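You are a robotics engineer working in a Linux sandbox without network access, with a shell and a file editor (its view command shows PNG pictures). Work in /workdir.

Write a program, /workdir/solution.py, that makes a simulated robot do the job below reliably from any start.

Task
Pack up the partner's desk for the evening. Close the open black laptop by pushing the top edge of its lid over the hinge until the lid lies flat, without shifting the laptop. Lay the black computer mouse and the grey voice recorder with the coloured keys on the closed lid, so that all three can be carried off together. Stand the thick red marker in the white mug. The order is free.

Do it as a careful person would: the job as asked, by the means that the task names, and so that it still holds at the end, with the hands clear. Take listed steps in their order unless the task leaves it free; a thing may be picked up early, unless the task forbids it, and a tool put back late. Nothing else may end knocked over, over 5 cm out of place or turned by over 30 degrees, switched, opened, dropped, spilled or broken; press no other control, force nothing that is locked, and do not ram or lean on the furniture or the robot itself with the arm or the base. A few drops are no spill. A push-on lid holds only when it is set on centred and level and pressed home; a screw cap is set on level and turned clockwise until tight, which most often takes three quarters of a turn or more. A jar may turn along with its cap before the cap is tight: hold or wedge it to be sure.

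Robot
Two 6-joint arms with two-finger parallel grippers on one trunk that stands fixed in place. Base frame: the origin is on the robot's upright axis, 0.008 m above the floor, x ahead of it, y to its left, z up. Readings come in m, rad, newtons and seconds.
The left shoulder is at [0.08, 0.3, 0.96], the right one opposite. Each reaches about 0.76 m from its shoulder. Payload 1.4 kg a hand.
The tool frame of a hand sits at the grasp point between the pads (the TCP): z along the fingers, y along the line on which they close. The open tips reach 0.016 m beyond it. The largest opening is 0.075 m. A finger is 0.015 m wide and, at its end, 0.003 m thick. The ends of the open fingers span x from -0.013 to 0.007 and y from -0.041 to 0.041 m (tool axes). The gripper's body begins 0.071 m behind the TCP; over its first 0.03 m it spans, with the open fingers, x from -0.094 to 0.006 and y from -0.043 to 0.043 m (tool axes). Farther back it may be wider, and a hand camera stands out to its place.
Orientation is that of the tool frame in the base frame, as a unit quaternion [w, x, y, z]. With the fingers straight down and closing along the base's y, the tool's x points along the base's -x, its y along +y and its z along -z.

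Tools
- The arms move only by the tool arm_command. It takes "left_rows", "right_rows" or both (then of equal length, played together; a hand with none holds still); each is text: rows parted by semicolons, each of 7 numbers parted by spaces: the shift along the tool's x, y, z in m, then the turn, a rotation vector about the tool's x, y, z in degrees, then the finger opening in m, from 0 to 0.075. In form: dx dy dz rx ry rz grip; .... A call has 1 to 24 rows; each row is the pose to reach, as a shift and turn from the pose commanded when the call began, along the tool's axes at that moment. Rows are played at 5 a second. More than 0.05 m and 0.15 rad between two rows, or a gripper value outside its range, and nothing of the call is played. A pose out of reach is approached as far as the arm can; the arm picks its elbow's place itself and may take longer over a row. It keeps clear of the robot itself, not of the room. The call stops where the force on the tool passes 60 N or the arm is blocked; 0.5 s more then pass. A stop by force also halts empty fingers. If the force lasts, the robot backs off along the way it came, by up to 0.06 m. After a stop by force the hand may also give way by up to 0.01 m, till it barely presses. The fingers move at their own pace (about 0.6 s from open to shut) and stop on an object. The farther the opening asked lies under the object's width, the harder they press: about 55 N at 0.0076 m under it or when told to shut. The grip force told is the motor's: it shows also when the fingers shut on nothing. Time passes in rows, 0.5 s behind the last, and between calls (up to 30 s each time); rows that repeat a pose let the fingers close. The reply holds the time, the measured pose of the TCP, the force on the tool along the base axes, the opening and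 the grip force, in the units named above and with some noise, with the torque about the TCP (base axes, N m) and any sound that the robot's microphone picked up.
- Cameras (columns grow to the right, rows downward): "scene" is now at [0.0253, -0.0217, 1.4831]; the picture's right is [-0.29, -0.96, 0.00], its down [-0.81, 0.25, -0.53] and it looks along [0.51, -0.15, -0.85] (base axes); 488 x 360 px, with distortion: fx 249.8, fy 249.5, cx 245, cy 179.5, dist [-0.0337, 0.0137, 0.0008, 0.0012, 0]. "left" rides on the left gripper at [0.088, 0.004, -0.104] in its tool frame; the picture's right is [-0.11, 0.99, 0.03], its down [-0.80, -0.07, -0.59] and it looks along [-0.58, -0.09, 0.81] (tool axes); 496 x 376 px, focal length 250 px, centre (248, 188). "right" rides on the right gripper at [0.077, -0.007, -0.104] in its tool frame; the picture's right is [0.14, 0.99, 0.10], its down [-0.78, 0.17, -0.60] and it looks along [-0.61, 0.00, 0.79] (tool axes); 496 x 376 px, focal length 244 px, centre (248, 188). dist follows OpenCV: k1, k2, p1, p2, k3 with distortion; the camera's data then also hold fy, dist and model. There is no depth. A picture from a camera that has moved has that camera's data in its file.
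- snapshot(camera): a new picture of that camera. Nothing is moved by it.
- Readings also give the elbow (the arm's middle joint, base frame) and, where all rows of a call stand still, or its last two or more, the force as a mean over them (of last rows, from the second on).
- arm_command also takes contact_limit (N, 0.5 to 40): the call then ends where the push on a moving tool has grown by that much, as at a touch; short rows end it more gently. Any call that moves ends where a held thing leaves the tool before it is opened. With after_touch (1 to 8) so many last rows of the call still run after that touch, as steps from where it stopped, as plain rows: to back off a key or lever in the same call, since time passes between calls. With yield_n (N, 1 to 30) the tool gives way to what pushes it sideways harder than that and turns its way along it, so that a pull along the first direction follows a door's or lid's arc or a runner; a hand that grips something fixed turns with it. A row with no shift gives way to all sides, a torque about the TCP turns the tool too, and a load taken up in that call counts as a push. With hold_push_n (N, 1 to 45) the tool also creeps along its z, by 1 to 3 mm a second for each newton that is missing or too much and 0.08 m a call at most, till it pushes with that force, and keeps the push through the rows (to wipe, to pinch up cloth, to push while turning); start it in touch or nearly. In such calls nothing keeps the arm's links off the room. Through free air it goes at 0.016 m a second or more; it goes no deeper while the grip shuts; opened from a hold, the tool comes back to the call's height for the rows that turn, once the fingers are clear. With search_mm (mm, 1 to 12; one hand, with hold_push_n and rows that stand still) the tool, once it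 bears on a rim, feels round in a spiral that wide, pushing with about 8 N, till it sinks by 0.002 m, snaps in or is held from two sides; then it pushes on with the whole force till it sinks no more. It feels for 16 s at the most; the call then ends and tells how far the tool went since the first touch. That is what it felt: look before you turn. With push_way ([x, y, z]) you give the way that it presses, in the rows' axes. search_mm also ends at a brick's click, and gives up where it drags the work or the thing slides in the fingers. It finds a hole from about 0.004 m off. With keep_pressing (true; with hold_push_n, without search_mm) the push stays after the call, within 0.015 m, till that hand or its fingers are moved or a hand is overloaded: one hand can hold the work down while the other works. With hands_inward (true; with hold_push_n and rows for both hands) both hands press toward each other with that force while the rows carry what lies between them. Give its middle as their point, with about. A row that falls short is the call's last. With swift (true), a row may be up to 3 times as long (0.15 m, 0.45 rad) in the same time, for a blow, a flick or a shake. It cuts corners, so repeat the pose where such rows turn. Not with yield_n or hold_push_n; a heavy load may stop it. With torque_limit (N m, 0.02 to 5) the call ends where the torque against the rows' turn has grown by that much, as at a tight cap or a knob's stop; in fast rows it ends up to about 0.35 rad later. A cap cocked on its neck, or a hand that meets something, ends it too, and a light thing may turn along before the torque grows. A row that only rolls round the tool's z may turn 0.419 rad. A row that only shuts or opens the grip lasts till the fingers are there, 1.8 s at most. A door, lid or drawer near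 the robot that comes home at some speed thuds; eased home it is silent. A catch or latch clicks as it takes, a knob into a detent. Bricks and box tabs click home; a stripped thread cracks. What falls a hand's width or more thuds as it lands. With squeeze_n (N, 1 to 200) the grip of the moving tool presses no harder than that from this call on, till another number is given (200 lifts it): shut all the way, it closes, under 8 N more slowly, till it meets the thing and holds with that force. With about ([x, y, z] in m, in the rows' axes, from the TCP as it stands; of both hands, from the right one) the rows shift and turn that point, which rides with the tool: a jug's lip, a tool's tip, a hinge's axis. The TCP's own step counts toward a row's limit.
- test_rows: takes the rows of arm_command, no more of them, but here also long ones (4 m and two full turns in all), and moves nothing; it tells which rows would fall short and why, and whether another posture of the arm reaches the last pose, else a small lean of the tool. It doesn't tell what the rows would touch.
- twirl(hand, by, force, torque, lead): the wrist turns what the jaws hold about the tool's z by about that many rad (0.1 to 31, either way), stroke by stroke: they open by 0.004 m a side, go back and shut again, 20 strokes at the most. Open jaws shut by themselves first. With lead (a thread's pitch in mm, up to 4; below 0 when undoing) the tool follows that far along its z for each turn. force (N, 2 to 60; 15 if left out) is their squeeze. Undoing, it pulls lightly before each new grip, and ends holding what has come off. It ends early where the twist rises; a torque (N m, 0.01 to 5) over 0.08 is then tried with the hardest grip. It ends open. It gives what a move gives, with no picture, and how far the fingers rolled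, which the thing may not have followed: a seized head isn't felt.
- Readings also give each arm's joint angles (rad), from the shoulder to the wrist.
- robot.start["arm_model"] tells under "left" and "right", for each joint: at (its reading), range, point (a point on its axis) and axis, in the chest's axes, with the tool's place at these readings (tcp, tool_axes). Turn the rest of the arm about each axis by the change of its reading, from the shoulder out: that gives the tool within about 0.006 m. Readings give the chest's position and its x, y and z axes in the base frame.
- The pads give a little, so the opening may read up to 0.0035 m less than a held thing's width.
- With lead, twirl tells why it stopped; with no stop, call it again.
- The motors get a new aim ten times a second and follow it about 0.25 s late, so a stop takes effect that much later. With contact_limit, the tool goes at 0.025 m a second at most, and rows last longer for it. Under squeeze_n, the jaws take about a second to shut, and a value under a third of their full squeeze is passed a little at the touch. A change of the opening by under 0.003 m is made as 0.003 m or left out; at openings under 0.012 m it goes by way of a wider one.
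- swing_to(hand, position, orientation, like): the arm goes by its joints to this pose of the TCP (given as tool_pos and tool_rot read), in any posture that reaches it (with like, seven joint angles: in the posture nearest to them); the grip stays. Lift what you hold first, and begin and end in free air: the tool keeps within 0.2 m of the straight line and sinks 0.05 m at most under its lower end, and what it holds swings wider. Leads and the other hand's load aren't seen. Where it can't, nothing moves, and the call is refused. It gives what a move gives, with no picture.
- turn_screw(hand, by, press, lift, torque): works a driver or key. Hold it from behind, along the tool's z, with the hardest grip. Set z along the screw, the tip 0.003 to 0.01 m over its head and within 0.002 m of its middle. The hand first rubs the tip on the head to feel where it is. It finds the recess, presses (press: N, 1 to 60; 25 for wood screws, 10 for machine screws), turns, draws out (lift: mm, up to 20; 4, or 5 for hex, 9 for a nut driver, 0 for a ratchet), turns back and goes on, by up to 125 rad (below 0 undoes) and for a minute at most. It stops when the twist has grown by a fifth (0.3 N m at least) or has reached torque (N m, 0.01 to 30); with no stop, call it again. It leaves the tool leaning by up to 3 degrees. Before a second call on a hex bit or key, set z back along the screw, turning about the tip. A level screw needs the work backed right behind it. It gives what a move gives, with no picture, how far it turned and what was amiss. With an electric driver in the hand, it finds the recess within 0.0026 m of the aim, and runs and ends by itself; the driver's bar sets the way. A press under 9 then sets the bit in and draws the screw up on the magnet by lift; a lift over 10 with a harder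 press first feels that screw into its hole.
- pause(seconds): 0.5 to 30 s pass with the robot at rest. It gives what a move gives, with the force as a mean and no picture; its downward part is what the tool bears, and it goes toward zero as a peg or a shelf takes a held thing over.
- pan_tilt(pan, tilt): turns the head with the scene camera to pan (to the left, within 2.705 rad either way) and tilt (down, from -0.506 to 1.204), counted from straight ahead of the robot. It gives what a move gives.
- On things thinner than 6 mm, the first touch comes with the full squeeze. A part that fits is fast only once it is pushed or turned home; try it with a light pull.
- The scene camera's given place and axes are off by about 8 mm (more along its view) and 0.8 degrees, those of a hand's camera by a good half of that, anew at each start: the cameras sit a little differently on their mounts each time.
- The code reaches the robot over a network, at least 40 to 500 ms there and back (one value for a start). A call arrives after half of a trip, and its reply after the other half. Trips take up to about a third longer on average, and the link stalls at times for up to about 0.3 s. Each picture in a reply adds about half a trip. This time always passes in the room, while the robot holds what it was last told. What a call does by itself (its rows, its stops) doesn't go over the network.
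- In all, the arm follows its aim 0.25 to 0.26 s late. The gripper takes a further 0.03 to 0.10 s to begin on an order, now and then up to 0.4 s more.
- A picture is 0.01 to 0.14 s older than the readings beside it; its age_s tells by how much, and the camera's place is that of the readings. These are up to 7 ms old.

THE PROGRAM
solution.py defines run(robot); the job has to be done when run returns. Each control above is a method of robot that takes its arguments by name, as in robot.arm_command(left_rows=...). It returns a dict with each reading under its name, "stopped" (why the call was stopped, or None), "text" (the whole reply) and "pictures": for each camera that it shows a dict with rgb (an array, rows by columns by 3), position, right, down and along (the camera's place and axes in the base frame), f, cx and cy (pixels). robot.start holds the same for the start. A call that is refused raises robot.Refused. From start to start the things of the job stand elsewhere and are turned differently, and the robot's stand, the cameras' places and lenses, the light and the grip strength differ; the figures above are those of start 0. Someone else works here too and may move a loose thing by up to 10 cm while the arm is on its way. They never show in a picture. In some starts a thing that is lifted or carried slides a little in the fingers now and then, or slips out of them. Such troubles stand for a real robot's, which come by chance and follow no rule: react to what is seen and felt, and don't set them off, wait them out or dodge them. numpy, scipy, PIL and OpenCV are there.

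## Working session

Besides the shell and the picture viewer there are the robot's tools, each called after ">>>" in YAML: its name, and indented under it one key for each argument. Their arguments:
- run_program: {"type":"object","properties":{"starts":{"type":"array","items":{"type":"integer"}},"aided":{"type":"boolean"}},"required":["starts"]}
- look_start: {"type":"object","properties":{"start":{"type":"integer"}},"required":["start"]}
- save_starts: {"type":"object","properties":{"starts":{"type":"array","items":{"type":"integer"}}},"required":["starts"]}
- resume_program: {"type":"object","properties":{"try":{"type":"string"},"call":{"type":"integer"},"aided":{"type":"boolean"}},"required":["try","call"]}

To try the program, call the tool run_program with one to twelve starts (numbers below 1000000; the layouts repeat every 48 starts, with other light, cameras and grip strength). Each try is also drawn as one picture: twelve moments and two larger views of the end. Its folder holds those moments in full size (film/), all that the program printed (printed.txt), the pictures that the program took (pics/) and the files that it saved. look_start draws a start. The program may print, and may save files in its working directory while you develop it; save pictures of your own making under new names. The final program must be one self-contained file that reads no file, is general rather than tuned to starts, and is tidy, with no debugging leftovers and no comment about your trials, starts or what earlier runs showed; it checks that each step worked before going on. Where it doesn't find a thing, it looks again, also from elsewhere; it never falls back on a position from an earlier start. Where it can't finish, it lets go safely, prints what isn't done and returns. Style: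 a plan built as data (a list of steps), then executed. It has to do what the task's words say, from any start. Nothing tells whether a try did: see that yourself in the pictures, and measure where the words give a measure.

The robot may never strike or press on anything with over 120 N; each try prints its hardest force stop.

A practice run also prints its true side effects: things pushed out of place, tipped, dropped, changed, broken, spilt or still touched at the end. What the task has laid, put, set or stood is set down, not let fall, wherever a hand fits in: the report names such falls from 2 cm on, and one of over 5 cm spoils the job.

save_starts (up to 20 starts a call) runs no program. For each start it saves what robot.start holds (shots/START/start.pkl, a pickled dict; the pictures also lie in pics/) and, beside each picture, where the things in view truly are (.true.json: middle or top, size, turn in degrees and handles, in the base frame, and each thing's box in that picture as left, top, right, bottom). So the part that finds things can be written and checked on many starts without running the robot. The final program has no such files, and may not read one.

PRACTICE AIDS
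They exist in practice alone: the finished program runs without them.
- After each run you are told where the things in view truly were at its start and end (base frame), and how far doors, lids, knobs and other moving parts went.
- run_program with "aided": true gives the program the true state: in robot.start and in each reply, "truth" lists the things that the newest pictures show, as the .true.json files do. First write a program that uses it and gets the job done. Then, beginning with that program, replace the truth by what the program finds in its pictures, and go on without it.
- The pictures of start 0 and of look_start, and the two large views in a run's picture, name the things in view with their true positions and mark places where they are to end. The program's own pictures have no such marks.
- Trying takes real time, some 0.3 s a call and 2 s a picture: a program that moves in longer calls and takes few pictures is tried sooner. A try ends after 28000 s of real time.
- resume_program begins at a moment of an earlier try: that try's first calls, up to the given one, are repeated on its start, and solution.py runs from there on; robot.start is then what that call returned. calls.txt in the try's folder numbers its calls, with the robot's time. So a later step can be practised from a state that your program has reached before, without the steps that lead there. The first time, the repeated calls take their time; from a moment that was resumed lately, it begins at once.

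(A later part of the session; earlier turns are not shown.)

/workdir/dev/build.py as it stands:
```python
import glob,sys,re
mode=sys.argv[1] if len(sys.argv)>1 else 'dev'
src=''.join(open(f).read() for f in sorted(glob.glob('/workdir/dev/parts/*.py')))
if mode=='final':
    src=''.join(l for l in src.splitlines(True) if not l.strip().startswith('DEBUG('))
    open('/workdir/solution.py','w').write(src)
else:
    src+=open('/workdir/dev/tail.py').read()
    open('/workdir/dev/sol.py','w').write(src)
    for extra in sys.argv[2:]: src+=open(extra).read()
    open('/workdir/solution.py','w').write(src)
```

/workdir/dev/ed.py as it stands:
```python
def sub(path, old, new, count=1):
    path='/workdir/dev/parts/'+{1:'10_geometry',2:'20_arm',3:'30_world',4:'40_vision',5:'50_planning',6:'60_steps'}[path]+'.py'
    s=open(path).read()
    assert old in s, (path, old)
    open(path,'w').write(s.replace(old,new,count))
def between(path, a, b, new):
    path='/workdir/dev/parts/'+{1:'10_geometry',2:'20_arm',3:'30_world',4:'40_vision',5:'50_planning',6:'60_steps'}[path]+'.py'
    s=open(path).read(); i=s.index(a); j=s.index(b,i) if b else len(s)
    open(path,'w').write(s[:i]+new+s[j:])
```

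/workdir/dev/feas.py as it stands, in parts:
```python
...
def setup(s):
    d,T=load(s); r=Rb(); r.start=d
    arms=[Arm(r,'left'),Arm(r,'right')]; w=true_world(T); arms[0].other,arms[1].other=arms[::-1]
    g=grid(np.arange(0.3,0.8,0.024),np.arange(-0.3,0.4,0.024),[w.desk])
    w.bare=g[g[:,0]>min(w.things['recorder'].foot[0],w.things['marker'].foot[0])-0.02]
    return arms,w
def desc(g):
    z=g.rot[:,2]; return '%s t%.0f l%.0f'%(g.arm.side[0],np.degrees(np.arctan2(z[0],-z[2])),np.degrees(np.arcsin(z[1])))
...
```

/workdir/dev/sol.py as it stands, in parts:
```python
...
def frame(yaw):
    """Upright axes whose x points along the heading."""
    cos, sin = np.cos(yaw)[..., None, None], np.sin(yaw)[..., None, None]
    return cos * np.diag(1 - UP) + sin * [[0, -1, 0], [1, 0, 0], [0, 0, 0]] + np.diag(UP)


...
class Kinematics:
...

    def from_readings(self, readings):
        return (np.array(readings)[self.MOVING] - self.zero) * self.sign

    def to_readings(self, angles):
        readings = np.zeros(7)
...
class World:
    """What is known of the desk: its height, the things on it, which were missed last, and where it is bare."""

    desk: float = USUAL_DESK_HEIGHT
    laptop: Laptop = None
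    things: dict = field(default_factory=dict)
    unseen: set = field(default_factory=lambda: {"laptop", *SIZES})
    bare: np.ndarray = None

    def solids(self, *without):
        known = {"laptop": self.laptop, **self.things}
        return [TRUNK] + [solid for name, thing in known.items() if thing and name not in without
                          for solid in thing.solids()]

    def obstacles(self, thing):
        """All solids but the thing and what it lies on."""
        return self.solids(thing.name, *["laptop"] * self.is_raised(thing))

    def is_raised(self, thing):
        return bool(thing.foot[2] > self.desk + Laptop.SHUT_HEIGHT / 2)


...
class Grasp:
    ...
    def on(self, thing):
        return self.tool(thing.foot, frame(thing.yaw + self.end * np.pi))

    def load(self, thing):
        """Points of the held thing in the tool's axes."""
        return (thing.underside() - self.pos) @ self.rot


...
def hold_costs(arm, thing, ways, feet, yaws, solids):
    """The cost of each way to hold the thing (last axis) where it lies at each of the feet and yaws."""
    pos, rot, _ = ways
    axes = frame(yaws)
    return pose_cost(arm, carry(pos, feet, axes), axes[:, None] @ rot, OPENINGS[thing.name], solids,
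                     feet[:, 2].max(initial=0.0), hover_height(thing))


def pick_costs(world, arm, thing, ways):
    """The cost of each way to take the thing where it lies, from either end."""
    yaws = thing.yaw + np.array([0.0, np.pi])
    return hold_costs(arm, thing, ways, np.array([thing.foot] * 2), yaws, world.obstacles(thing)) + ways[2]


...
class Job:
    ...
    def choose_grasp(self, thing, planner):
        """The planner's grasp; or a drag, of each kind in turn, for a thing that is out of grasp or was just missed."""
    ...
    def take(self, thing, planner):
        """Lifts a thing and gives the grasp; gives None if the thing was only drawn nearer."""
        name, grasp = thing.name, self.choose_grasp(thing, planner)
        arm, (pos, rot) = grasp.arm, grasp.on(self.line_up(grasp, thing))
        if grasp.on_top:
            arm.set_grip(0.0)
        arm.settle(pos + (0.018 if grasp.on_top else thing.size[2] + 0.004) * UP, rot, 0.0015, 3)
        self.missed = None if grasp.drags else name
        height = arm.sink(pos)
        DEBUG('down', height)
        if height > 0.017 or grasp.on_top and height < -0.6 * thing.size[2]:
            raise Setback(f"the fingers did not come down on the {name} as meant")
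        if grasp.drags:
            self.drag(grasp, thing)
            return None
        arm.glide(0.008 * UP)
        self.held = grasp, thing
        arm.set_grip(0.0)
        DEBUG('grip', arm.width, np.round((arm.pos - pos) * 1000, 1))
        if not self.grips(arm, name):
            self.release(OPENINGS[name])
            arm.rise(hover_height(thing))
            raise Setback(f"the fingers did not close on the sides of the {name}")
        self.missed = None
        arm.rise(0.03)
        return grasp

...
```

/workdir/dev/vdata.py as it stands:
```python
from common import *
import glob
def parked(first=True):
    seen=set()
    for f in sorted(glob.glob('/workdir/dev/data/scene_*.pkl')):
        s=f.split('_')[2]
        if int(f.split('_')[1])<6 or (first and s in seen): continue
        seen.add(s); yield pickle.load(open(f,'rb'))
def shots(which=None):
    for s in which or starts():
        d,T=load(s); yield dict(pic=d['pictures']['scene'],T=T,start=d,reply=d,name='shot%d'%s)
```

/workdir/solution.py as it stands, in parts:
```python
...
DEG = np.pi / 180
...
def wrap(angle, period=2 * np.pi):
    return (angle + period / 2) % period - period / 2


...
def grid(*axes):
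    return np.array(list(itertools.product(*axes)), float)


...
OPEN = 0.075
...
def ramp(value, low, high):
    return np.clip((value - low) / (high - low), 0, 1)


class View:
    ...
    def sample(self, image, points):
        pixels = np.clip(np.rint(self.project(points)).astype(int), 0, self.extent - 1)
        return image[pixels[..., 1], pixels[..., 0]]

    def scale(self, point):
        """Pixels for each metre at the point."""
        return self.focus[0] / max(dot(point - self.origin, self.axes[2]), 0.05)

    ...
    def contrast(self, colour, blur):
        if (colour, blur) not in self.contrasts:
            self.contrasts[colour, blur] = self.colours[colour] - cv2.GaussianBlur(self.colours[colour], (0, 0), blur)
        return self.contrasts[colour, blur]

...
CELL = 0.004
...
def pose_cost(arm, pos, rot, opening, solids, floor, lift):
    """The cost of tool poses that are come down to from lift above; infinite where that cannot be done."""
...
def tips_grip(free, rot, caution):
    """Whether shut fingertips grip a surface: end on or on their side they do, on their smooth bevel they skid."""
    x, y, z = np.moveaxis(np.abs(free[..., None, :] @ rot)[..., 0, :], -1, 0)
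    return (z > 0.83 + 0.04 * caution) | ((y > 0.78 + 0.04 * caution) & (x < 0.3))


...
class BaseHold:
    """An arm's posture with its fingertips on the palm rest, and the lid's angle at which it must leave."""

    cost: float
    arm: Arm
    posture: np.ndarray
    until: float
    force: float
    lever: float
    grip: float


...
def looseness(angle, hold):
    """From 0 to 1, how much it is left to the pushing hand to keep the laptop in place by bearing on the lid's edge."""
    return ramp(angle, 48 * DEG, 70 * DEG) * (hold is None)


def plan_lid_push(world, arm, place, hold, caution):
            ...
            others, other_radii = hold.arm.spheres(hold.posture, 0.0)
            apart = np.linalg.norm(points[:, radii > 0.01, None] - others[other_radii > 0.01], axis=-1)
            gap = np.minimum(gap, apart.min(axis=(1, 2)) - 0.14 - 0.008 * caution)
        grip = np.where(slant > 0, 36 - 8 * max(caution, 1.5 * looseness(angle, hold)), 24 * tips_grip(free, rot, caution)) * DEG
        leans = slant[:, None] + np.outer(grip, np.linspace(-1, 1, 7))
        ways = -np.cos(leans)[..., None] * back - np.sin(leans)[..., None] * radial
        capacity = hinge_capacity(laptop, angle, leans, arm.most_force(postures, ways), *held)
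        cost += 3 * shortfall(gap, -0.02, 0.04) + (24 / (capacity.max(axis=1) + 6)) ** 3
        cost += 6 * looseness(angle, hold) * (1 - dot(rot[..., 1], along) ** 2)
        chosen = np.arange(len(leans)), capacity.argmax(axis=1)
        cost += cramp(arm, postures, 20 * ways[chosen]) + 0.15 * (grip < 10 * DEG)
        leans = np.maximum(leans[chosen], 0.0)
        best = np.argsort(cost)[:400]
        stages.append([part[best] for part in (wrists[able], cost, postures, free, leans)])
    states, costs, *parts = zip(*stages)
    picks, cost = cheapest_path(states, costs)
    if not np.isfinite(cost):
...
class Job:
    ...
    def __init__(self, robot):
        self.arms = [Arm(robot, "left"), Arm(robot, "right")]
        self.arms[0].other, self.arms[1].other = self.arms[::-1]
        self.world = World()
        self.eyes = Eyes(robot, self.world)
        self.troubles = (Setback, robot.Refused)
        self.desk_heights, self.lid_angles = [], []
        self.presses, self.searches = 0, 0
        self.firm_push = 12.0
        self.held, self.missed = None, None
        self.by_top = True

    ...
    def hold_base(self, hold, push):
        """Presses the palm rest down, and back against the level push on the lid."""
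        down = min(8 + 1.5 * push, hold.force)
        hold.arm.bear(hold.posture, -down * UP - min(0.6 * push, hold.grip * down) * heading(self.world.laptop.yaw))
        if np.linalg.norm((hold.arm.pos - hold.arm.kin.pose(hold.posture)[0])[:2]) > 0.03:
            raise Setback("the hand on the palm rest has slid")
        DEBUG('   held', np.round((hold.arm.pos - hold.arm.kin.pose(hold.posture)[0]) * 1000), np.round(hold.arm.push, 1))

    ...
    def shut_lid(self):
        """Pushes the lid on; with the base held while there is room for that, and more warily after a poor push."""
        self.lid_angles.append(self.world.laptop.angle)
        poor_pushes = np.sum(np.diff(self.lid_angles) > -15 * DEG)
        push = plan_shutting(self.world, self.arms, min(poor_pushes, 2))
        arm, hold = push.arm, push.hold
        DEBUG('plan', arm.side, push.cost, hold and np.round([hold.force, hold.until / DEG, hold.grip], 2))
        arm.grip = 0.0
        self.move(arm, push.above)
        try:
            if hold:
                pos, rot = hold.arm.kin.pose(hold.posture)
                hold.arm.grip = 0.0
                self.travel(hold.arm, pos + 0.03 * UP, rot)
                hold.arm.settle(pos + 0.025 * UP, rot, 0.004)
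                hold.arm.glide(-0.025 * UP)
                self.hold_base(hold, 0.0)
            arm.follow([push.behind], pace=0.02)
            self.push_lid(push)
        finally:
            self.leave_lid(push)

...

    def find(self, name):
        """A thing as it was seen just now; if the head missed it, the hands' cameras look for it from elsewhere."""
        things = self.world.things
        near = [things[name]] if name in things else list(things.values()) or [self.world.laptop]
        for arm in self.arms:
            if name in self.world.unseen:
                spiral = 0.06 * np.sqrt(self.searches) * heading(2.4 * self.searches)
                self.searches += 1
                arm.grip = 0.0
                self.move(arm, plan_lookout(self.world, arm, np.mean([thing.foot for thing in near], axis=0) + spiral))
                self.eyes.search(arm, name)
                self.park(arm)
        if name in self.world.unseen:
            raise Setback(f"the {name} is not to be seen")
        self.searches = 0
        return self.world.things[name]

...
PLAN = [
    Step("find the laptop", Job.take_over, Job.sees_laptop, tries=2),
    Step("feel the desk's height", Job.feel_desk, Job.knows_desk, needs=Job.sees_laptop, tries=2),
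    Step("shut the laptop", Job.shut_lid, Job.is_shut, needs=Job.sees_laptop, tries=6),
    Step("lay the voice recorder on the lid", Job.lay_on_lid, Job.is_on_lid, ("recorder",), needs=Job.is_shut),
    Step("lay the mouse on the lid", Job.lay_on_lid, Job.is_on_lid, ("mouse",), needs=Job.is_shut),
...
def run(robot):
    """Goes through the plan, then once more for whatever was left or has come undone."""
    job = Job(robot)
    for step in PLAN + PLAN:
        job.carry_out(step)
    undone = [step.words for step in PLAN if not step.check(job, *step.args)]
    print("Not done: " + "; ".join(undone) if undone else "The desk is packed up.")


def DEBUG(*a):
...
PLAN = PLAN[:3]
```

```bash
cd /workdir/dev; cat > /tmp/e.py <<'EOF'
import sys; sys.path.insert(0,'/workdir/dev')
from ed import *
sub(6,'self.desk_heights, self.lid_angles = [], []','self.desk_heights, self.before_pushes = [], []')
sub(6,'''        self.lid_angles.append(self.world.laptop.angle)
        poor_pushes = np.sum(np.diff(self.lid_angles) > -15 * DEG)
''','''        self.before_pushes.append(replace(self.world.laptop))
        poor_pushes = np.sum(np.diff([laptop.angle for laptop in self.before_pushes]) > -15 * DEG)
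''')
sub(6,'''    def find(self, name):''','''    def is_unshifted(self):
        return all(np.linalg.norm(self.world.laptop.foot - laptop.foot) < 0.025 for laptop in self.before_pushes)

    def find(self, name):''')
sub(6,'''    undone = [step.words for step in PLAN if not step.check(job, *step.args)]
''','''    undone = [step.words for step in PLAN if not step.check(job, *step.args)]
    if not job.is_unshifted():
        undone.append("keep the laptop from shifting")
''')
sub(6,'Presses the palm rest down','Presses the base down')
sub(6,'the hand on the palm rest has slid',"the hand on the laptop's base has slid")
sub(5,"fingertips on the palm rest, and","fingertips on the laptop's base, and")
EOF
python3 /tmp/e.py; python3 build.py final; cd ..; awk 'length>120{print FILENAME": "FNR": "length}' solution.py; python3 -m pyflakes solution.py 2>&1 | head; grep -n -i -e debug -e truth -e 'open(' solution.py; wc -l solution.py; awk 'length>120' solution.py
```

```text
solution.py: 600: 121
solution.py: 642: 121
solution.py: 659: 123
solution.py: 668: 124
solution.py: 677: 122
solution.py: 691: 126
solution.py: 718: 121
solution.py: 744: 127
solution.py: 1087: 122
solution.py: 1189: 128
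solution.py: 1306: 124
solution.py: 1392: 129
python3.13: No module named pyflakes
1850 solution.py
        return np.array([np.vdot(self.contrast(colour, blur)[window], mask) for colour, (window, mask) in masks.items()])
            ground = ndimage.grey_opening(light, round(0.075 * self.scale(laptop.foot))).clip(np.median(light[mask > 0]))
    return np.stack(np.broadcast_arrays(np.arange(0.24, 0.92, CELL)[:, None], np.arange(-0.7, 0.7, CELL), height), axis=-1)
    """The best fit that the guesses lead to; as unlike lid angles can give a like outline, the expected one is favoured."""
    """Fits the laptop's outline where it was last seen, or else wherever the picture is dark; None if it fits nowhere."""
        return replace(laptop, yaw=known.yaw + wrap(laptop.yaw - known.yaw, np.pi)) if known and laptop.looks_shut else laptop
        quality -= np.mean(view.sample(view.colours[colour], ring) ** 3) + max(abs(thing.size[0] / size[0] - 1) - 0.1, 0)
        plain = (shades > -1.0) & (np.abs(shades - np.roll(shades, 1, axis=-1)) < 0.09) & (view.sample(view.tint, well) < 0.15)
            cost += np.max([pose_cost(arm, pos + share * shift, rot, 0.0 if on_top else OPEN, solids, thing.foot[2], 0.03)
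    for rise, tuck in sorted(grid([0.0, 0.015, 0.03, 0.05, 0.08, 0.11, 0.15, 0.19, 0.24, 0.3, 0.36], [0.0, 0.1, 0.2]), key=sum):
    return np.maximum(np.cos(leans), 0) / (np.maximum(sliding, 0) ** 4 + np.maximum(tipping, 0) ** 4 + most ** -4.0) ** 0.25
        grip = np.where(slant > 0, 36 - 8 * max(caution, 1.5 * looseness(angle, hold)), 24 * tips_grip(free, rot, caution)) * DEG
```

```bash
cd /workdir/dev; cat > /tmp/e.py <<'EOF'
import sys; sys.path.insert(0,'/workdir/dev')
from ed import *
sub(4,'''        return np.array([np.vdot(self.contrast(colour, blur)[window], mask) for colour, (window, mask) in masks.items()])
''','''        return np.array([np.vdot(self.contrast(colour, blur)[window], mask)
                         for colour, (window, mask) in masks.items()])
''')
sub(4,'''            ground = ndimage.grey_opening(light, round(0.075 * self.scale(laptop.foot))).clip(np.median(light[mask > 0]))
            self.colours["pale"][window] = ramp(light - ground, 0.08, 0.25) * mask
''','''            ground = ndimage.grey_opening(light, round(0.075 * self.scale(laptop.foot)))
            self.colours["pale"][window] = ramp(light - ground.clip(np.median(light[mask > 0])), 0.08, 0.25) * mask
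''')
sub(4,'''    return np.stack(np.broadcast_arrays(np.arange(0.24, 0.92, CELL)[:, None], np.arange(-0.7, 0.7, CELL), height), axis=-1)
''','''    x, y = np.arange(0.24, 0.92, CELL), np.arange(-0.7, 0.7, CELL)
    return np.stack(np.broadcast_arrays(x[:, None], y, height), axis=-1)
''')
sub(4,'"""The best fit that the guesses lead to; as unlike lid angles can give a like outline, the expected one is favoured."""','"""The best fit that the guesses lead to; of lid angles that look alike, the expected one is favoured."""')
sub(4,'''"""Fits the laptop's outline where it was last seen, or else wherever the picture is dark; None if it fits nowhere."""''','''"""Fits the laptop's outline where it was last seen, or else wherever the picture is dark; or gives None."""''')
sub(4,'''        return replace(laptop, yaw=known.yaw + wrap(laptop.yaw - known.yaw, np.pi)) if known and laptop.looks_shut else laptop
''','''        if known and laptop.looks_shut:
            laptop.yaw = known.yaw + wrap(laptop.yaw - known.yaw, np.pi)
        return laptop
''')
sub(4,'''        quality -= np.mean(view.sample(view.colours[colour], ring) ** 3) + max(abs(thing.size[0] / size[0] - 1) - 0.1, 0)
''','''        quality -= np.mean(view.sample(view.colours[colour], ring) ** 3)
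        quality -= max(abs(thing.size[0] / size[0] - 1) - 0.1, 0)
''')
sub(4,'''        plain = (shades > -1.0) & (np.abs(shades - np.roll(shades, 1, axis=-1)) < 0.09) & (view.sample(view.tint, well) < 0.15)
''','''        smooth = np.abs(shades - np.roll(shades, 1, axis=-1)) < 0.09
        plain = smooth & (shades > -1.0) & (view.sample(view.tint, well) < 0.15)
''')
sub(5,'''            cost += np.max([pose_cost(arm, pos + share * shift, rot, 0.0 if on_top else OPEN, solids, thing.foot[2], 0.03)
''','''            opening = 0.0 if on_top else OPEN
            cost += np.max([pose_cost(arm, pos + share * shift, rot, opening, solids, thing.foot[2], 0.03)
''')
sub(5,'''    for rise, tuck in sorted(grid([0.0, 0.015, 0.03, 0.05, 0.08, 0.11, 0.15, 0.19, 0.24, 0.3, 0.36], [0.0, 0.1, 0.2]), key=sum):
''','''    rises = [0.0, 0.015, 0.03, 0.05, 0.08, 0.11, 0.15, 0.19, 0.24, 0.3, 0.36]
    for rise, tuck in sorted(grid(rises, [0.0, 0.1, 0.2]), key=sum):
''')
sub(5,'''    return np.maximum(np.cos(leans), 0) / (np.maximum(sliding, 0) ** 4 + np.maximum(tipping, 0) ** 4 + most ** -4.0) ** 0.25
''','''    worst = (np.maximum(sliding, 0) ** 4 + np.maximum(tipping, 0) ** 4 + most ** -4.0) ** 0.25
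    return np.maximum(np.cos(leans), 0) / worst
''')
sub(5,'''        grip = np.where(slant > 0, 36 - 8 * max(caution, 1.5 * looseness(angle, hold)), 24 * tips_grip(free, rot, caution)) * DEG
''','''        loose = looseness(angle, hold)
        grip = np.where(slant > 0, 36 - 8 * max(caution, 1.5 * loose), 24 * tips_grip(free, rot, caution)) * DEG
''')
sub(5,'cost += 6 * looseness(angle, hold) * (1','cost += 6 * loose * (1')
EOF
python3 /tmp/e.py; python3 build.py dev; python3 build.py final; cd ..; awk 'length>120' solution.py; cat > /tmp/unused.py <<'EOF'
import ast,collections,re
src=open('/workdir/solution.py').read(); tree=ast.parse(src)
words=collections.Counter(re.findall(r'\w+',src))
for n in ast.walk(tree):
    if isinstance(n,(ast.FunctionDef,ast.ClassDef)) and words[n.name]<2: print('unused def',n.name)
    if isinstance(n,(ast.Import,ast.ImportFrom)):
        for a in n.names:
            if words[(a.asname or a.name)]<2: print('unused import',a.name)
    if isinstance(n,ast.FunctionDef):
        st={x.id for x in ast.walk(n) if isinstance(x,ast.Name) and isinstance(x.ctx,ast.Store)}|{a.arg for a in n.args.args}
        ld={x.id for x in ast.walk(n) if isinstance(x,ast.Name) and isinstance(x.ctx,ast.Load)}
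        if st-ld-{'_','self'}: print(n.name,st-ld-{'_','self'})
for n in tree.body:
    if isinstance(n,ast.Assign):
        for x in ast.walk(n.targets[0]):
            if isinstance(x,ast.Name) and words[x.id]<2: print('unused const',x.id)
EOF
python3 /tmp/unused.py; python3 -c "import solution"; grep -n '#' solution.py | cut -c1-140
```

```text
unused def run
unused def from_readings
23:# ---------------------------------------------------------------- geometry
153:# ---------------------------------------------------------------- the arms
159:# Sections of a finger from its tip to its root: z, the x of its back, its thickness.
162:# The part of each joint's friction that is taken up in advance when the joint reverses (rad).
164:# The most that the shoulder's aim may turn before the shoulder follows (rad).
166:# How far a rising tool hangs below its aim (m).
168:# The torque with which each joint pulls toward its aim (N m per rad).
170:# How far the tool may lag behind its aim before the arm counts as blocked (m, rad).
374:# ---------------------------------------------------------------- the things
376:# A first guess, until the desk has been felt.
378:# Length, width and height of each kind of thing.
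389:# The convex patches of colour by which each thing is known, in shares of its size.
528:# ---------------------------------------------------------------- seeing
897:# ---------------------------------------------------------------- planning
903:# Where the laptop's base may be held, forward and sideways from its middle: on the palm rest, or else by its sides.
1448:# ---------------------------------------------------------------- the steps
```

```bash
cd /workdir/dev; python3 - <<'EOF'
from ed import *
sub(1,'''    def from_readings(self, readings):
        return (np.array(readings)[self.MOVING] - self.zero) * self.sign

''','')
EOF
grep -l from_readings *.py; cp -r parts parts_bak_045; python3 build.py dev
```

```text
blocked.py
kin.py
sol.py
stiff.py
```

>>> run_program:
  starts: [103,111,116,130,131,98]

```text
start 103: the program ran to its end; ended at 297 s after 261 calls; force stops 0; side effects: none; picture: runs/046_start103/film.png
truly, at the start (base frame, m): partner laptop lid middle [0.476, -0.271, 0.885], turned to 105.0 degrees (shut 0.0, open 105.0); computer mouse middle [0.591, 0.054, 0.767], turned -90.0 degrees; partner laptop middle [0.49, -0.119, 0.755], turned 175.0 degrees; voice recorder middle [0.408, 0.135, 0.758], turned 91.0 degrees; marker middle [0.416, 0.276, 0.756], turned 173.0 degrees; mug middle [0.549, 0.222, 0.795], turned 63.0 degrees; voice recorder record key middle [0.412, 0.135, 0.771], slid to -0.0 (shut 0.0, open 0.002); voice recorder stop key middle [0.434, 0.135, 0.771], slid to -0.0 (shut 0.0, open 0.002); voice recorder play key middle [0.456, 0.135, 0.771], slid to -0.0 (shut 0.0, open 0.002); partner laptop power key middle [0.332, -0.202, 0.762], slid to -0.0 (shut 0.0, open 0.002); partner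 laptop print key middle [0.337, -0.149, 0.762], slid to -0.0 (shut 0.0, open 0.002); summons sheet middle [0.777, 0.434, 0.748], its own corners [[0.626, 0.535, 0.748], [0.632, 0.325, 0.748], [0.928, 0.333, 0.748], [0.923, 0.543, 0.747]], 100% lying open
truly, at the end (base frame, m): partner laptop lid middle [0.49, -0.118, 0.769], turned to -0.0 degrees (shut 0.0, open 105.0); computer mouse middle [0.555, -0.114, 0.792], turned -101.0 degrees; partner laptop middle [0.49, -0.119, 0.755], turned 175.0 degrees; voice recorder middle [0.397, -0.132, 0.783], turned -4.0 degrees; marker middle [0.541, 0.218, 0.818], turned 139.0 degrees; mug middle [0.554, 0.225, 0.795], turned 64.0 degrees; voice recorder play key middle [0.393, -0.18, 0.796], slid to -0.0 (shut 0.0, open 0.002); voice recorder stop key middle [0.395, -0.158, 0.796], slid to -0.0 (shut 0.0, open 0.002); voice recorder record key middle [0.396, -0.136, 0.796], slid to -0.0 (shut 0.0, open 0.002)
truly, parts that move: partner laptop lid turns from 0 (shut) to 105 (open) degrees: 105 at the start, -0 to 105 on the way, -0 at the end; voice recorder record key slides from 0 (shut) to 2 (open) mm: -0 at the start, -0 to -0 on the way, -0 at the end; voice recorder stop key slides from 0 (shut) to 2 (open) mm: -0 at the start, -0 to -0 on the way, -0 at the end; voice recorder play key slides from 0 (shut) to 2 (open) mm: -0 at the start, -0 to -0 on the way, -0 at the end; partner laptop power key slides from 0 (shut) to 2 (open) mm: -0 at the start, -0 to -0 on the way, -0 at the end; partner laptop print key slides from 0 (shut) to 2 (open) mm: -0 at the start, -0 to -0 on the way, -0 at the end
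The desk is packed up.

start 111: the program ran to its end; ended at 597 s after 371 calls; force stops 0; side effects: none; picture: runs/046_start111/film.png
truly, at the start (base frame, m): partner laptop lid middle [0.519, -0.221, 0.892], turned to 101.0 degrees (shut 0.0, open 105.0); computer mouse middle [0.679, 0.148, 0.771], turned -156.0 degrees; partner laptop middle [0.656, -0.173, 0.76], turned 109.0 degrees; voice recorder middle [0.589, 0.135, 0.763], turned -8.0 degrees; marker middle [0.519, 0.171, 0.761], turned -86.0 degrees; mug middle [0.644, 0.323, 0.8], turned 28.0 degrees; voice recorder stop key middle [0.586, 0.109, 0.776], slid to -0.0 (shut 0.0, open 0.002); voice recorder play key middle [0.583, 0.087, 0.776], slid to -0.0 (shut 0.0, open 0.002); partner laptop print key middle [0.566, -0.047, 0.767], slid to -0.0 (shut 0.0, open 0.002)
truly, at the end (base frame, m): partner laptop lid middle [0.657, -0.173, 0.774], turned to -0.0 degrees (shut 0.0, open 105.0); computer mouse middle [0.591, -0.095, 0.796], turned -129.0 degrees; partner laptop middle [0.656, -0.173, 0.76], turned 109.0 degrees; voice recorder middle [0.718, -0.24, 0.788], turned -71.0 degrees; marker middle [0.62, 0.313, 0.828], turned -13.0 degrees; mug middle [0.644, 0.324, 0.8], turned 28.0 degrees
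truly, parts that move: partner laptop lid turns from 0 (shut) to 105 (open) degrees: 101 at the start, -0 to 101 on the way, -0 at the end; voice recorder stop key slides from 0 (shut) to 2 (open) mm: -0 at the start, -0 to -0 on the way, -0 at the end; voice recorder play key slides from 0 (shut) to 2 (open) mm: -0 at the start, -0 to -0 on the way, -0 at the end; partner laptop print key slides from 0 (shut) to 2 (open) mm: -0 at the start, -0 to -0 on the way, -0 at the end; voice recorder record key slides from 0 (shut) to 2 (open) mm: -0 at the start, -0 to -0 on the way, -0 at the end
The desk is packed up.

start 116: the program ran to its end; ended at 449 s after 327 calls; force stops 0; side effects: none; picture: runs/046_start116/film.png
truly, at the start (base frame, m): partner laptop lid middle [0.633, -0.288, 0.891], turned to 105.0 degrees (shut 0.0, open 105.0); computer mouse middle [0.569, 0.156, 0.772], turned -26.0 degrees; partner laptop middle [0.694, -0.148, 0.761], turned 157.0 degrees; voice recorder middle [0.424, -0.011, 0.764], turned 125.0 degrees; marker middle [0.28, 0.197, 0.762], turned 89.0 degrees; mug middle [0.46, 0.21, 0.801], turned -56.0 degrees; summons sheet middle [0.465, 0.517, 0.754], its own corners [[0.287, 0.481, 0.754], [0.44, 0.337, 0.754], [0.643, 0.553, 0.754], [0.49, 0.697, 0.754]], 100% lying open; voice recorder play key middle [0.464, 0.016, 0.777], slid to -0.0 (shut 0.0, open 0.002); partner laptop print key middle [0.54, -0.128, 0.768], slid to -0.0 (shut 0.0, open 0.002); voice recorder stop key middle [0.446, 0.004, 0.777], slid to -0.0 (shut 0.0, open 0.002); court diary middle [0.703, 0.378, 0.794], turned -52.0 degrees; voice recorder record key middle [0.428, -0.009, 0.777], slid to -0.0 (shut 0.0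, open 0.002); paper stack middle [0.729, 0.39, 0.768], turned -52.0 degrees
truly, at the end (base frame, m): partner laptop lid middle [0.694, -0.147, 0.775], turned to -0.0 degrees (shut 0.0, open 105.0); computer mouse middle [0.611, -0.077, 0.797], turned -39.0 degrees; partner laptop middle [0.694, -0.148, 0.761], turned 156.0 degrees; voice recorder middle [0.71, -0.209, 0.789], turned 69.0 degrees; marker middle [0.462, 0.224, 0.83], turned -60.0 degrees; mug middle [0.466, 0.209, 0.801], turned -58.0 degrees; summons sheet middle [0.465, 0.517, 0.754], its own corners [[0.287, 0.481, 0.754], [0.439, 0.337, 0.754], [0.643, 0.553, 0.754], [0.49, 0.697, 0.754]], 100% lying open
truly, parts that move: partner laptop lid turns from 0 (shut) to 105 (open) degrees: 105 at the start, -0 to 105 on the way, -0 at the end; voice recorder play key slides from 0 (shut) to 2 (open) mm: -0 at the start, -0 to -0 on the way, -0 at the end; partner laptop print key slides from 0 (shut) to 2 (open) mm: -0 at the start, -0 to -0 on the way, -0 at the end; voice recorder stop key slides from 0 (shut) to 2 (open) mm: -0 at the start, -0 to -0 on the way, -0 at the end; voice recorder record key slides from 0 (shut) to 2 (open) mm: -0 at the start, -0 to -0 on the way, -0 at the end
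Setback: the right arm did not get to where it was sent
Setback: the mouse is no longer where it was seen
The desk is packed up.

start 130: the program ran to its end; ended at 539 s after 390 calls; force stops 0; side effects: none; picture: runs/046_start130/film.png
truly, at the start (base frame, m): partner laptop lid middle [0.665, -0.29, 0.897], turned to 105.0 degrees (shut 0.0, open 105.0); computer mouse middle [0.694, 0.134, 0.779], turned -167.0 degrees; partner laptop middle [0.619, -0.145, 0.767], turned -162.0 degrees; voice recorder middle [0.555, 0.097, 0.771], turned -59.0 degrees; marker middle [0.519, 0.324, 0.769], turned 23.0 degrees; mug middle [0.652, 0.298, 0.807], turned -20.0 degrees; partner laptop power key middle [0.506, -0.283, 0.774], slid to -0.0 (shut 0.0, open 0.002); partner laptop print key middle [0.49, -0.232, 0.774], slid to -0.0 (shut 0.0, open 0.002); voice recorder stop key middle [0.533, 0.083, 0.783], slid to -0.0 (shut 0.0, open 0.002); voice recorder play key middle [0.514, 0.072, 0.783], slid to -0.0 (shut 0.0, open 0.002); voice recorder record key middle [0.552, 0.095, 0.783], slid to -0.0 (shut 0.0, open 0.002)
truly, at the end (base frame, m): partner laptop lid middle [0.618, -0.144, 0.781], turned to -0.0 degrees (shut 0.0, open 105.0); computer mouse middle [0.543, -0.165, 0.803], turned -161.0 degrees; partner laptop middle [0.619, -0.145, 0.767], turned -162.0 degrees; voice recorder middle [0.553, 0.096, 0.771], turned -58.0 degrees; marker middle [0.626, 0.312, 0.836], turned 88.0 degrees; mug middle [0.65, 0.306, 0.807], turned -25.0 degrees
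truly, parts that move: partner laptop lid turns from 0 (shut) to 105 (open) degrees: 105 at the start, -0 to 105 on the way, -0 at the end; partner laptop power key slides from 0 (shut) to 2 (open) mm: -0 at the start, -0 to -0 on the way, -0 at the end; partner laptop print key slides from 0 (shut) to 2 (open) mm: -0 at the start, -0 to -0 on the way, -0 at the end; voice recorder stop key slides from 0 (shut) to 2 (open) mm: -0 at the start, -0 to -0 on the way, -0 at the end; voice recorder play key slides from 0 (shut) to 2 (open) mm: -0 at the start, -0 to -0 on the way, -0 at the end; voice recorder record key slides from 0 (shut) to 2 (open) mm: -0 at the start, -0 to -0 on the way, -0 at the end
Setback: the recorder is no longer where it was seen
Setback: the recorder is no longer where it was seen
Setback: the recorder is no longer where it was seen
Setback: the recorder is no longer where it was seen
Setback: the recorder is no longer where it was seen
Setback: the mouse is no longer where it was seen
Setback: the recorder is no longer where it was seen
Setback: the recorder is no longer where it was seen
Setback: the recorder is no longer where it was seen
Setback: the recorder is no longer where it was seen
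Setback: the recorder is no longer where it was seen
Not done: lay the voice recorder on the lid

start 131: the program ran to its end; ended at 353 s after 243 calls; force stops 0; side effects: none; picture: runs/046_start131/film.png
truly, at the start (base frame, m): partner laptop lid middle [0.503, -0.27, 0.882], turned to 105.1 degrees (shut 0.0, open 105.0); computer mouse middle [0.57, 0.118, 0.763], turned -7.0 degrees; partner laptop middle [0.523, -0.117, 0.753], turned 173.0 degrees; voice recorder middle [0.45, 0.118, 0.756], turned 80.0 degrees; marker middle [0.39, 0.408, 0.754], turned -78.0 degrees; mug middle [0.576, 0.268, 0.793], turned -106.0 degrees; voice recorder record key middle [0.453, 0.117, 0.769], slid to -0.0 (shut 0.0, open 0.002); voice recorder stop key middle [0.475, 0.113, 0.769], slid to -0.0 (shut 0.0, open 0.002); voice recorder play key middle [0.497, 0.109, 0.769], slid to -0.0 (shut 0.0, open 0.002); partner laptop print key middle [0.369, -0.142, 0.759], slid to -0.0 (shut 0.0, open 0.002); summons sheet middle [0.707, 0.524, 0.746], its own corners [[0.537, 0.587, 0.746], [0.59, 0.384, 0.746], [0.877, 0.461, 0.746], [0.824, 0.663, 0.746]], 100% lying open; court diary middle [0.804, 0.251, 0.785], turned -87.0 degrees
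truly, at the end (base frame, m): partner laptop lid middle [0.523, -0.116, 0.767], turned to -0.0 degrees (shut 0.0, open 105.0); computer mouse middle [0.598, -0.131, 0.788], turned -7.0 degrees; partner laptop middle [0.523, -0.117, 0.753], turned 173.0 degrees; voice recorder middle [0.43, -0.101, 0.781], turned -5.0 degrees; marker middle [0.589, 0.291, 0.822], turned 171.0 degrees; mug middle [0.578, 0.269, 0.793], turned -107.0 degrees; voice recorder play key middle [0.426, -0.149, 0.794], slid to -0.0 (shut 0.0, open 0.002); voice recorder stop key middle [0.428, -0.127, 0.794], slid to -0.0 (shut 0.0, open 0.002); voice recorder record key middle [0.43, -0.105, 0.794], slid to -0.0 (shut 0.0, open 0.002)
truly, parts that move: partner laptop lid turns from 0 (shut) to 105 (open) degrees: 105.1 at the start, -0 to 105.1 on the way, -0 at the end; voice recorder record key slides from 0 (shut) to 2 (open) mm: -0 at the start, -0 to -0 on the way, -0 at the end; voice recorder stop key slides from 0 (shut) to 2 (open) mm: -0 at the start, -0 to -0 on the way, -0 at the end; voice recorder play key slides from 0 (shut) to 2 (open) mm: -0 at the start, -0 to -0 on the way, -0 at the end; partner laptop print key slides from 0 (shut) to 2 (open) mm: -0 at the start, -0 to -0 on the way, -0 at the end; partner laptop power key slides from 0 (shut) to 2 (open) mm: -0 at the start, -0 to -0 on the way, -0 at the end
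Setback: the mouse is no longer where it was seen
The desk is packed up.

start 98: the program ran to its end; ended at 437 s after 335 calls; force stops 0; side effects: none; picture: runs/046_start98/film.png
truly, at the start (base frame, m): partner laptop lid middle [0.515, -0.251, 0.894], turned to 104.7 degrees (shut 0.0, open 105.0); computer mouse middle [0.642, 0.13, 0.775], turned -171.0 degrees; partner laptop middle [0.664, -0.223, 0.764], turned 101.0 degrees; voice recorder middle [0.464, 0.117, 0.767], turned 85.0 degrees; marker middle [0.509, 0.232, 0.765], turned -73.0 degrees; mug middle [0.605, 0.26, 0.804], turned 138.0 degrees; voice recorder record key middle [0.468, 0.117, 0.78], slid to -0.0 (shut 0.0, open 0.002); voice recorder stop key middle [0.49, 0.115, 0.78], slid to -0.0 (shut 0.0, open 0.002); voice recorder play key middle [0.512, 0.113, 0.78], slid to -0.0 (shut 0.0, open 0.002); partner laptop power key middle [0.542, -0.094, 0.771], slid to -0.0 (shut 0.0, open 0.002); partner laptop print key middle [0.594, -0.084, 0.771], slid to -0.0 (shut 0.0, open 0.002)
truly, at the end (base frame, m): partner laptop lid middle [0.667, -0.223, 0.778], turned to -0.0 degrees (shut 0.0, open 105.0); computer mouse middle [0.653, -0.192, 0.8], turned 104.0 degrees; partner laptop middle [0.666, -0.223, 0.764], turned 101.0 degrees; voice recorder middle [0.688, -0.314, 0.792], turned 101.0 degrees; marker middle [0.616, 0.246, 0.832], turned 30.0 degrees; mug middle [0.605, 0.26, 0.804], turned 138.0 degrees
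truly, parts that move: partner laptop lid turns from 0 (shut) to 105 (open) degrees: 104.7 at the start, -0 to 104.7 on the way, -0 at the end; voice recorder record key slides from 0 (shut) to 2 (open) mm: -0 at the start, -0 to -0 on the way, -0 at the end; voice recorder stop key slides from 0 (shut) to 2 (open) mm: -0 at the start, -0 to -0 on the way, -0 at the end; voice recorder play key slides from 0 (shut) to 2 (open) mm: -0 at the start, -0 to -0 on the way, -0 at the end; partner laptop power key slides from 0 (shut) to 2 (open) mm: -0 at the start, -0 to -0 on the way, -0 at the end; partner laptop print key slides from 0 (shut) to 2 (open) mm: -0 at the start, -0 to -0 on the way, -0 at the end
The desk is packed up.
```

```bash
cd /workdir; grep -v -e sink -e cand -e 'red in' runs/046*130/debug.txt | cut -c1-170 | grep -A22 -m1 "STEP lay the voice" | head -30; ls runs/046*130 | head -30; grep -e 'tip ' -e '# desk' runs/046*130/debug.txt | head -6
```

```text
  # STEP lay the voice recorder on the lid
  # transfer cost 0.9651 pick 0.8419 best pick 0.2637
  # grasp right tilt 45 lean 0 [ 0.6721 -0.1257  0.7803]
  #    snap 156 right
  # inspect recorder [0.   0.1  0.17] [ -1.5 -12.1 -14.7] 0.4 rec(557,86,742|31)
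  #    snap 158 right
  # inspect recorder [0.   0.03 0.16] [ -1.9 -11.  -11.4] 2.2 rec(557,87,745|33)
Setback: the recorder is no longer where it was seen
  #    snap 161 scene
  # survey lap(625,-141,756|108) rec(559,98,756|31) mug(637,306,756|340) mar(527,328,756|23) mou(697,138,756|99) a0.0
  # STEP lay the voice recorder on the lid
  # transfer cost 0.9655 pick 0.8419 best pick 0.2784
  # grasp right tilt 45 lean 0 [ 0.6721 -0.1257  0.7803]
  #    snap 166 right
  # inspect recorder [0.   0.06 0.17] [ -4.  -13.1 -13.2] 1.6 rec(555,85,743|33)
Setback: the recorder is no longer where it was seen
  #    snap 169 scene
  # survey lap(625,-142,756|108) rec(558,100,756|33) mug(637,306,756|340) mar(527,328,756|23) mou(697,138,756|100) a0.0
  # STEP lay the voice recorder on the lid
  # transfer cost 0.9615 pick 0.8419 best pick 0.2848
  # grasp right tilt 45 lean 0 [ 0.672  -0.1258  0.7803]
  #    snap 174 right
  # inspect recorder [-0.01  0.12  0.11] [  0.3 -11.   -7.6] -1.5 rec(558,89,749|32)
calls.txt
debug.txt
film
film.png
fit_156_recorder.jpg
fit_158_recorder.jpg
fit_166_recorder.jpg
fit_174_recorder.jpg
fit_181_recorder.jpg
fit_188_recorder.jpg
fit_190_recorder.jpg
fit_198_mouse.jpg
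fit_202_mouse.jpg
fit_205_mouse.jpg
fit_228_mouse.jpg
fit_230_mouse.jpg
fit_238_mouse.jpg
fit_240_mouse.jpg
fit_244_mouse.jpg
fit_281_marker.jpg
fit_283_marker.jpg
fit_285_marker.jpg
fit_332_recorder.jpg
fit_334_recorder.jpg
fit_337_recorder.jpg
fit_345_recorder.jpg
fit_347_recorder.jpg
fit_349_recorder.jpg
fit_357_recorder.jpg
fit_359_recorder.jpg
  # tip left left [-2.2 -0.7 -0. ]
  # desk 0.7575 None
  # tip scene left [ 1.7 -0.6 -0. ]
  # tip right right [-4.9  7.6 -0. ]
  # desk 0.7551 None
  # tip scene right None
```

```bash
cd /workdir; python3 - <<'EOF'
import cv2,numpy as np,pickle
log=pickle.load(open('runs/046_start130/log.pkl','rb'))
ims=[]
for c in (156,158):
    raw=log[c][2]['pictures']['right']['rgb'][...,::-1]
    ims.append(np.hstack([raw,cv2.imread('runs/046_start130/fit_%d_recorder.jpg'%c)]))
cv2.imwrite('/tmp/a.png',cv2.resize(np.vstack(ims),None,fx=1.3,fy=1.3))
EOF
```

```text
(no output)
```

View /tmp/a.png

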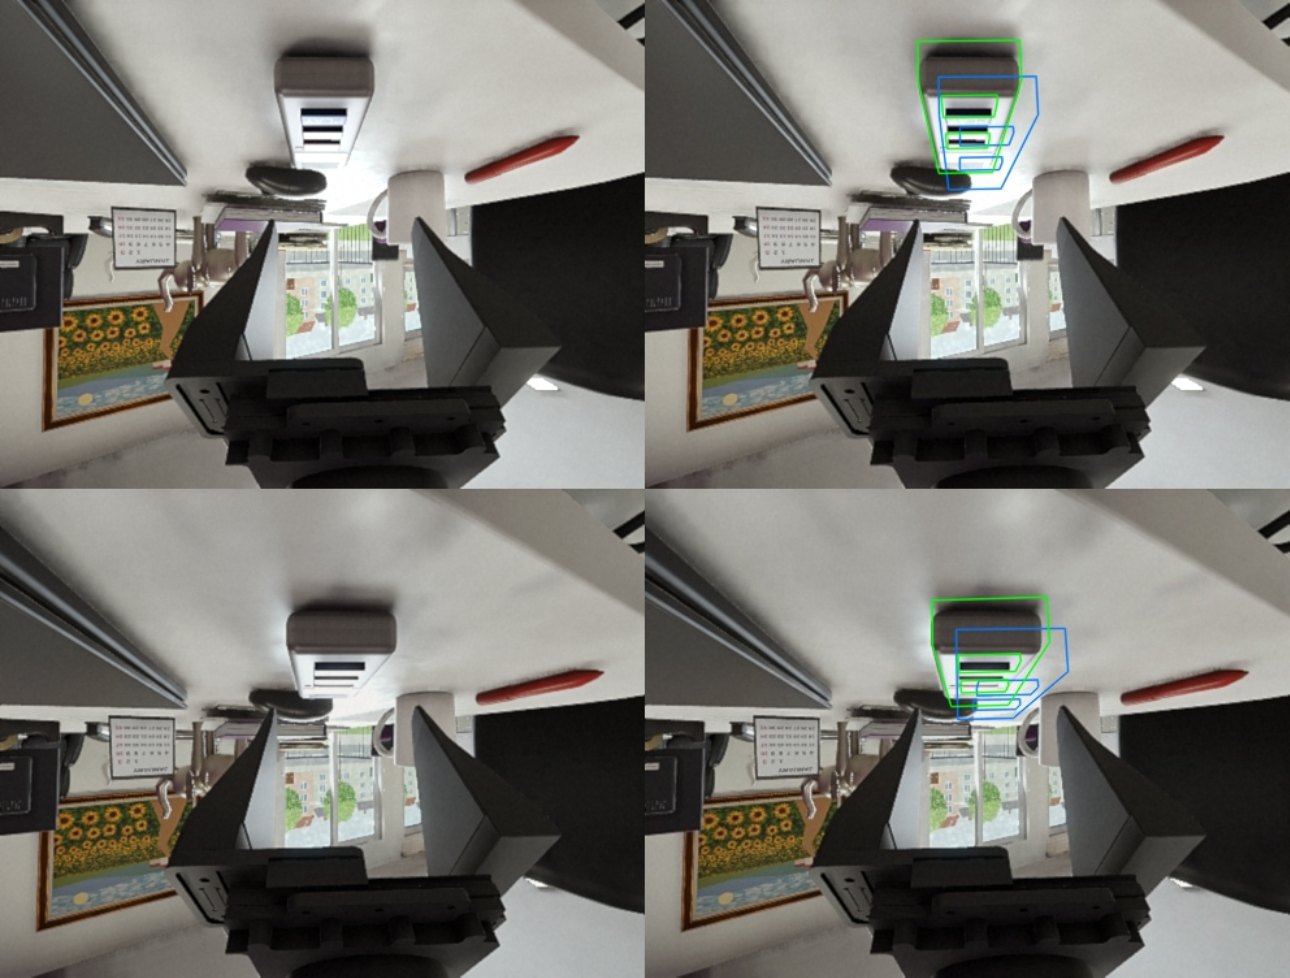

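```bash
cd /workdir/dev; python3 - <<'EOF'
from ed import *
sub(3,'''    """What is known of the desk: its height, the things on it, which were missed last, and where it is bare."""
''','''    """What is known of the desk: its height, the things on it, which were missed last, and where it is bare.

    Approaches are the places at which a thing has been reached for, each with the direction of the fingers.
    """
''')
sub(3,'''    bare: np.ndarray = None
''','''    bare: np.ndarray = None
    approaches: list = field(default_factory=list)
''')
sub(5,'''    """The cost of each way to take the thing where it lies, from either end."""
    yaws = thing.yaw + np.array([0.0, np.pi])
    return hold_costs(arm, thing, ways, np.array([thing.foot] * 2), yaws, world.obstacles(thing)) + ways[2]
''','''    """The cost of each way to take the thing, from either end; ways like those that have left it lying cost more."""
    yaws = thing.yaw + np.array([0.0, np.pi])
    costs = hold_costs(arm, thing, ways, np.array([thing.foot] * 2), yaws, world.obstacles(thing)) + ways[2]
    for foot, direction in world.approaches:
        if np.linalg.norm(foot - thing.foot) < 0.015:
            costs += 2 * ramp((direction @ frame(yaws)) @ ways[1][..., 2].T, np.cos(40 * DEG), np.cos(15 * DEG))
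    return costs
''')
sub(6,'''        name, grasp = thing.name, self.choose_grasp(thing, planner)
''','''        name, grasp = thing.name, self.choose_grasp(thing, planner)
        self.world.approaches.append((thing.foot, grasp.on(thing)[1][:, 2]))
''')
EOF
python3 build.py dev; cat > /tmp/g.py <<'EOF'
import sys; sys.path.insert(0,'/workdir/dev')
from feas import *
out=[]
sol.DEBUG=lambda *a: out.append('%.1f'%a[1])
for s in map(int,sys.argv[1:]):
    arms,w=setup(s); w.laptop.angle=0
    for n in ['recorder','mouse','marker']:
        out.clear()
        for i in range(4):
            g=(plan_marker_grasp if n=='marker' else plan_transfer)(w,arms,w.things[n])
            if not g: break
            w.approaches.append((w.things[n].foot,g.on(w.things[n])[1][:,2]))
            out.append(desc(g)+('' if n=='marker' or g.foot[2]>w.desk+.01 else ' relay')+' |')
        print(s,n,*out)
EOF
python3 /tmp/g.py 34 2 7; cd ..; grep -v -e sink -e cand -e 'red in' -e snap runs/046*116/debug.txt | cut -c1-250 | grep -B8 -A6 "did not get"
```

```text
34 recorder 0.9 r t45 l0 | 2.9 r t45 l0 | 4.9 r t45 l0 | 5.8 l t8 l-12 relay |
34 mouse
34 marker 2.3 l t-22 l-6 | 4.3 l t-22 l-6 | 6.3 l t-22 l-6 | 7.5 l t-45 l12 |
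2 recorder 1.2 r t38 l0 | 3.2 r t38 l0 | 4.3 l t0 l0 relay | 5.4 r t45 l0 |
2 mouse
2 marker 0.8 l t-22 l0 | 2.4 l t0 l0 | 3.9 l t-30 l0 | 4.9 l t7 l0 |
7 recorder 0.2 l t22 l0 | 2.2 l t22 l0 | 3.9 r t45 l0 | 5.6 l t15 l6 |
7 mouse 1.8 l t30 l0 | 3.8 l t30 l0 | 5.8 l t30 l0 | 7.8 l t30 l0 |
7 marker 0.9 l t-30 l0 | 2.9 l t-30 l0 | 4.9 l t-30 l0 | 6.9 l t-30 l0 |
  #    lid 60 [-21.  11.] [  1.   1. -31.] 0 None
  #    lid 56 [-29.  12.] [  2.   1. -28.] 0 None
  #    held [-8. -8. -2.] [ -4.7  -9.2 -20.4]
  #    lid 56 [-32.  12.] [  2.  -0. -29.] 1 None
  #    lid 56 [-33.  11.] [  2.   0. -29.] 2 None
  #    held [-8. -8. -2.] [ -4.8  -9.1 -20.3]
  #    harder 30 [  9.  20. -17.] [-16.5, -19.8, 12.4] None
  # call 142 ["right hand out of reach, approached as far as the arm can: row 2 (row 2: the arm would meet the robot's body; short by 0.0 m and 0.0 rad)"]
Setback: the right arm did not get to where it was sent
  # survey lap(686,-144,753|67) rec(418,-4,753|219) mug(445,231,753|300) mar(277,209,753|88) mou(563,159,753|63) a38.6
  # STEP shut the laptop
  # plan right 0.2344 None
  # miss 0.0086
  #    lid 39 [-3.  3.] [-1. -0. -3.] 1 None
  #    lid 39 [-3.  3.] [-2. -0. -6.] 2 None
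```

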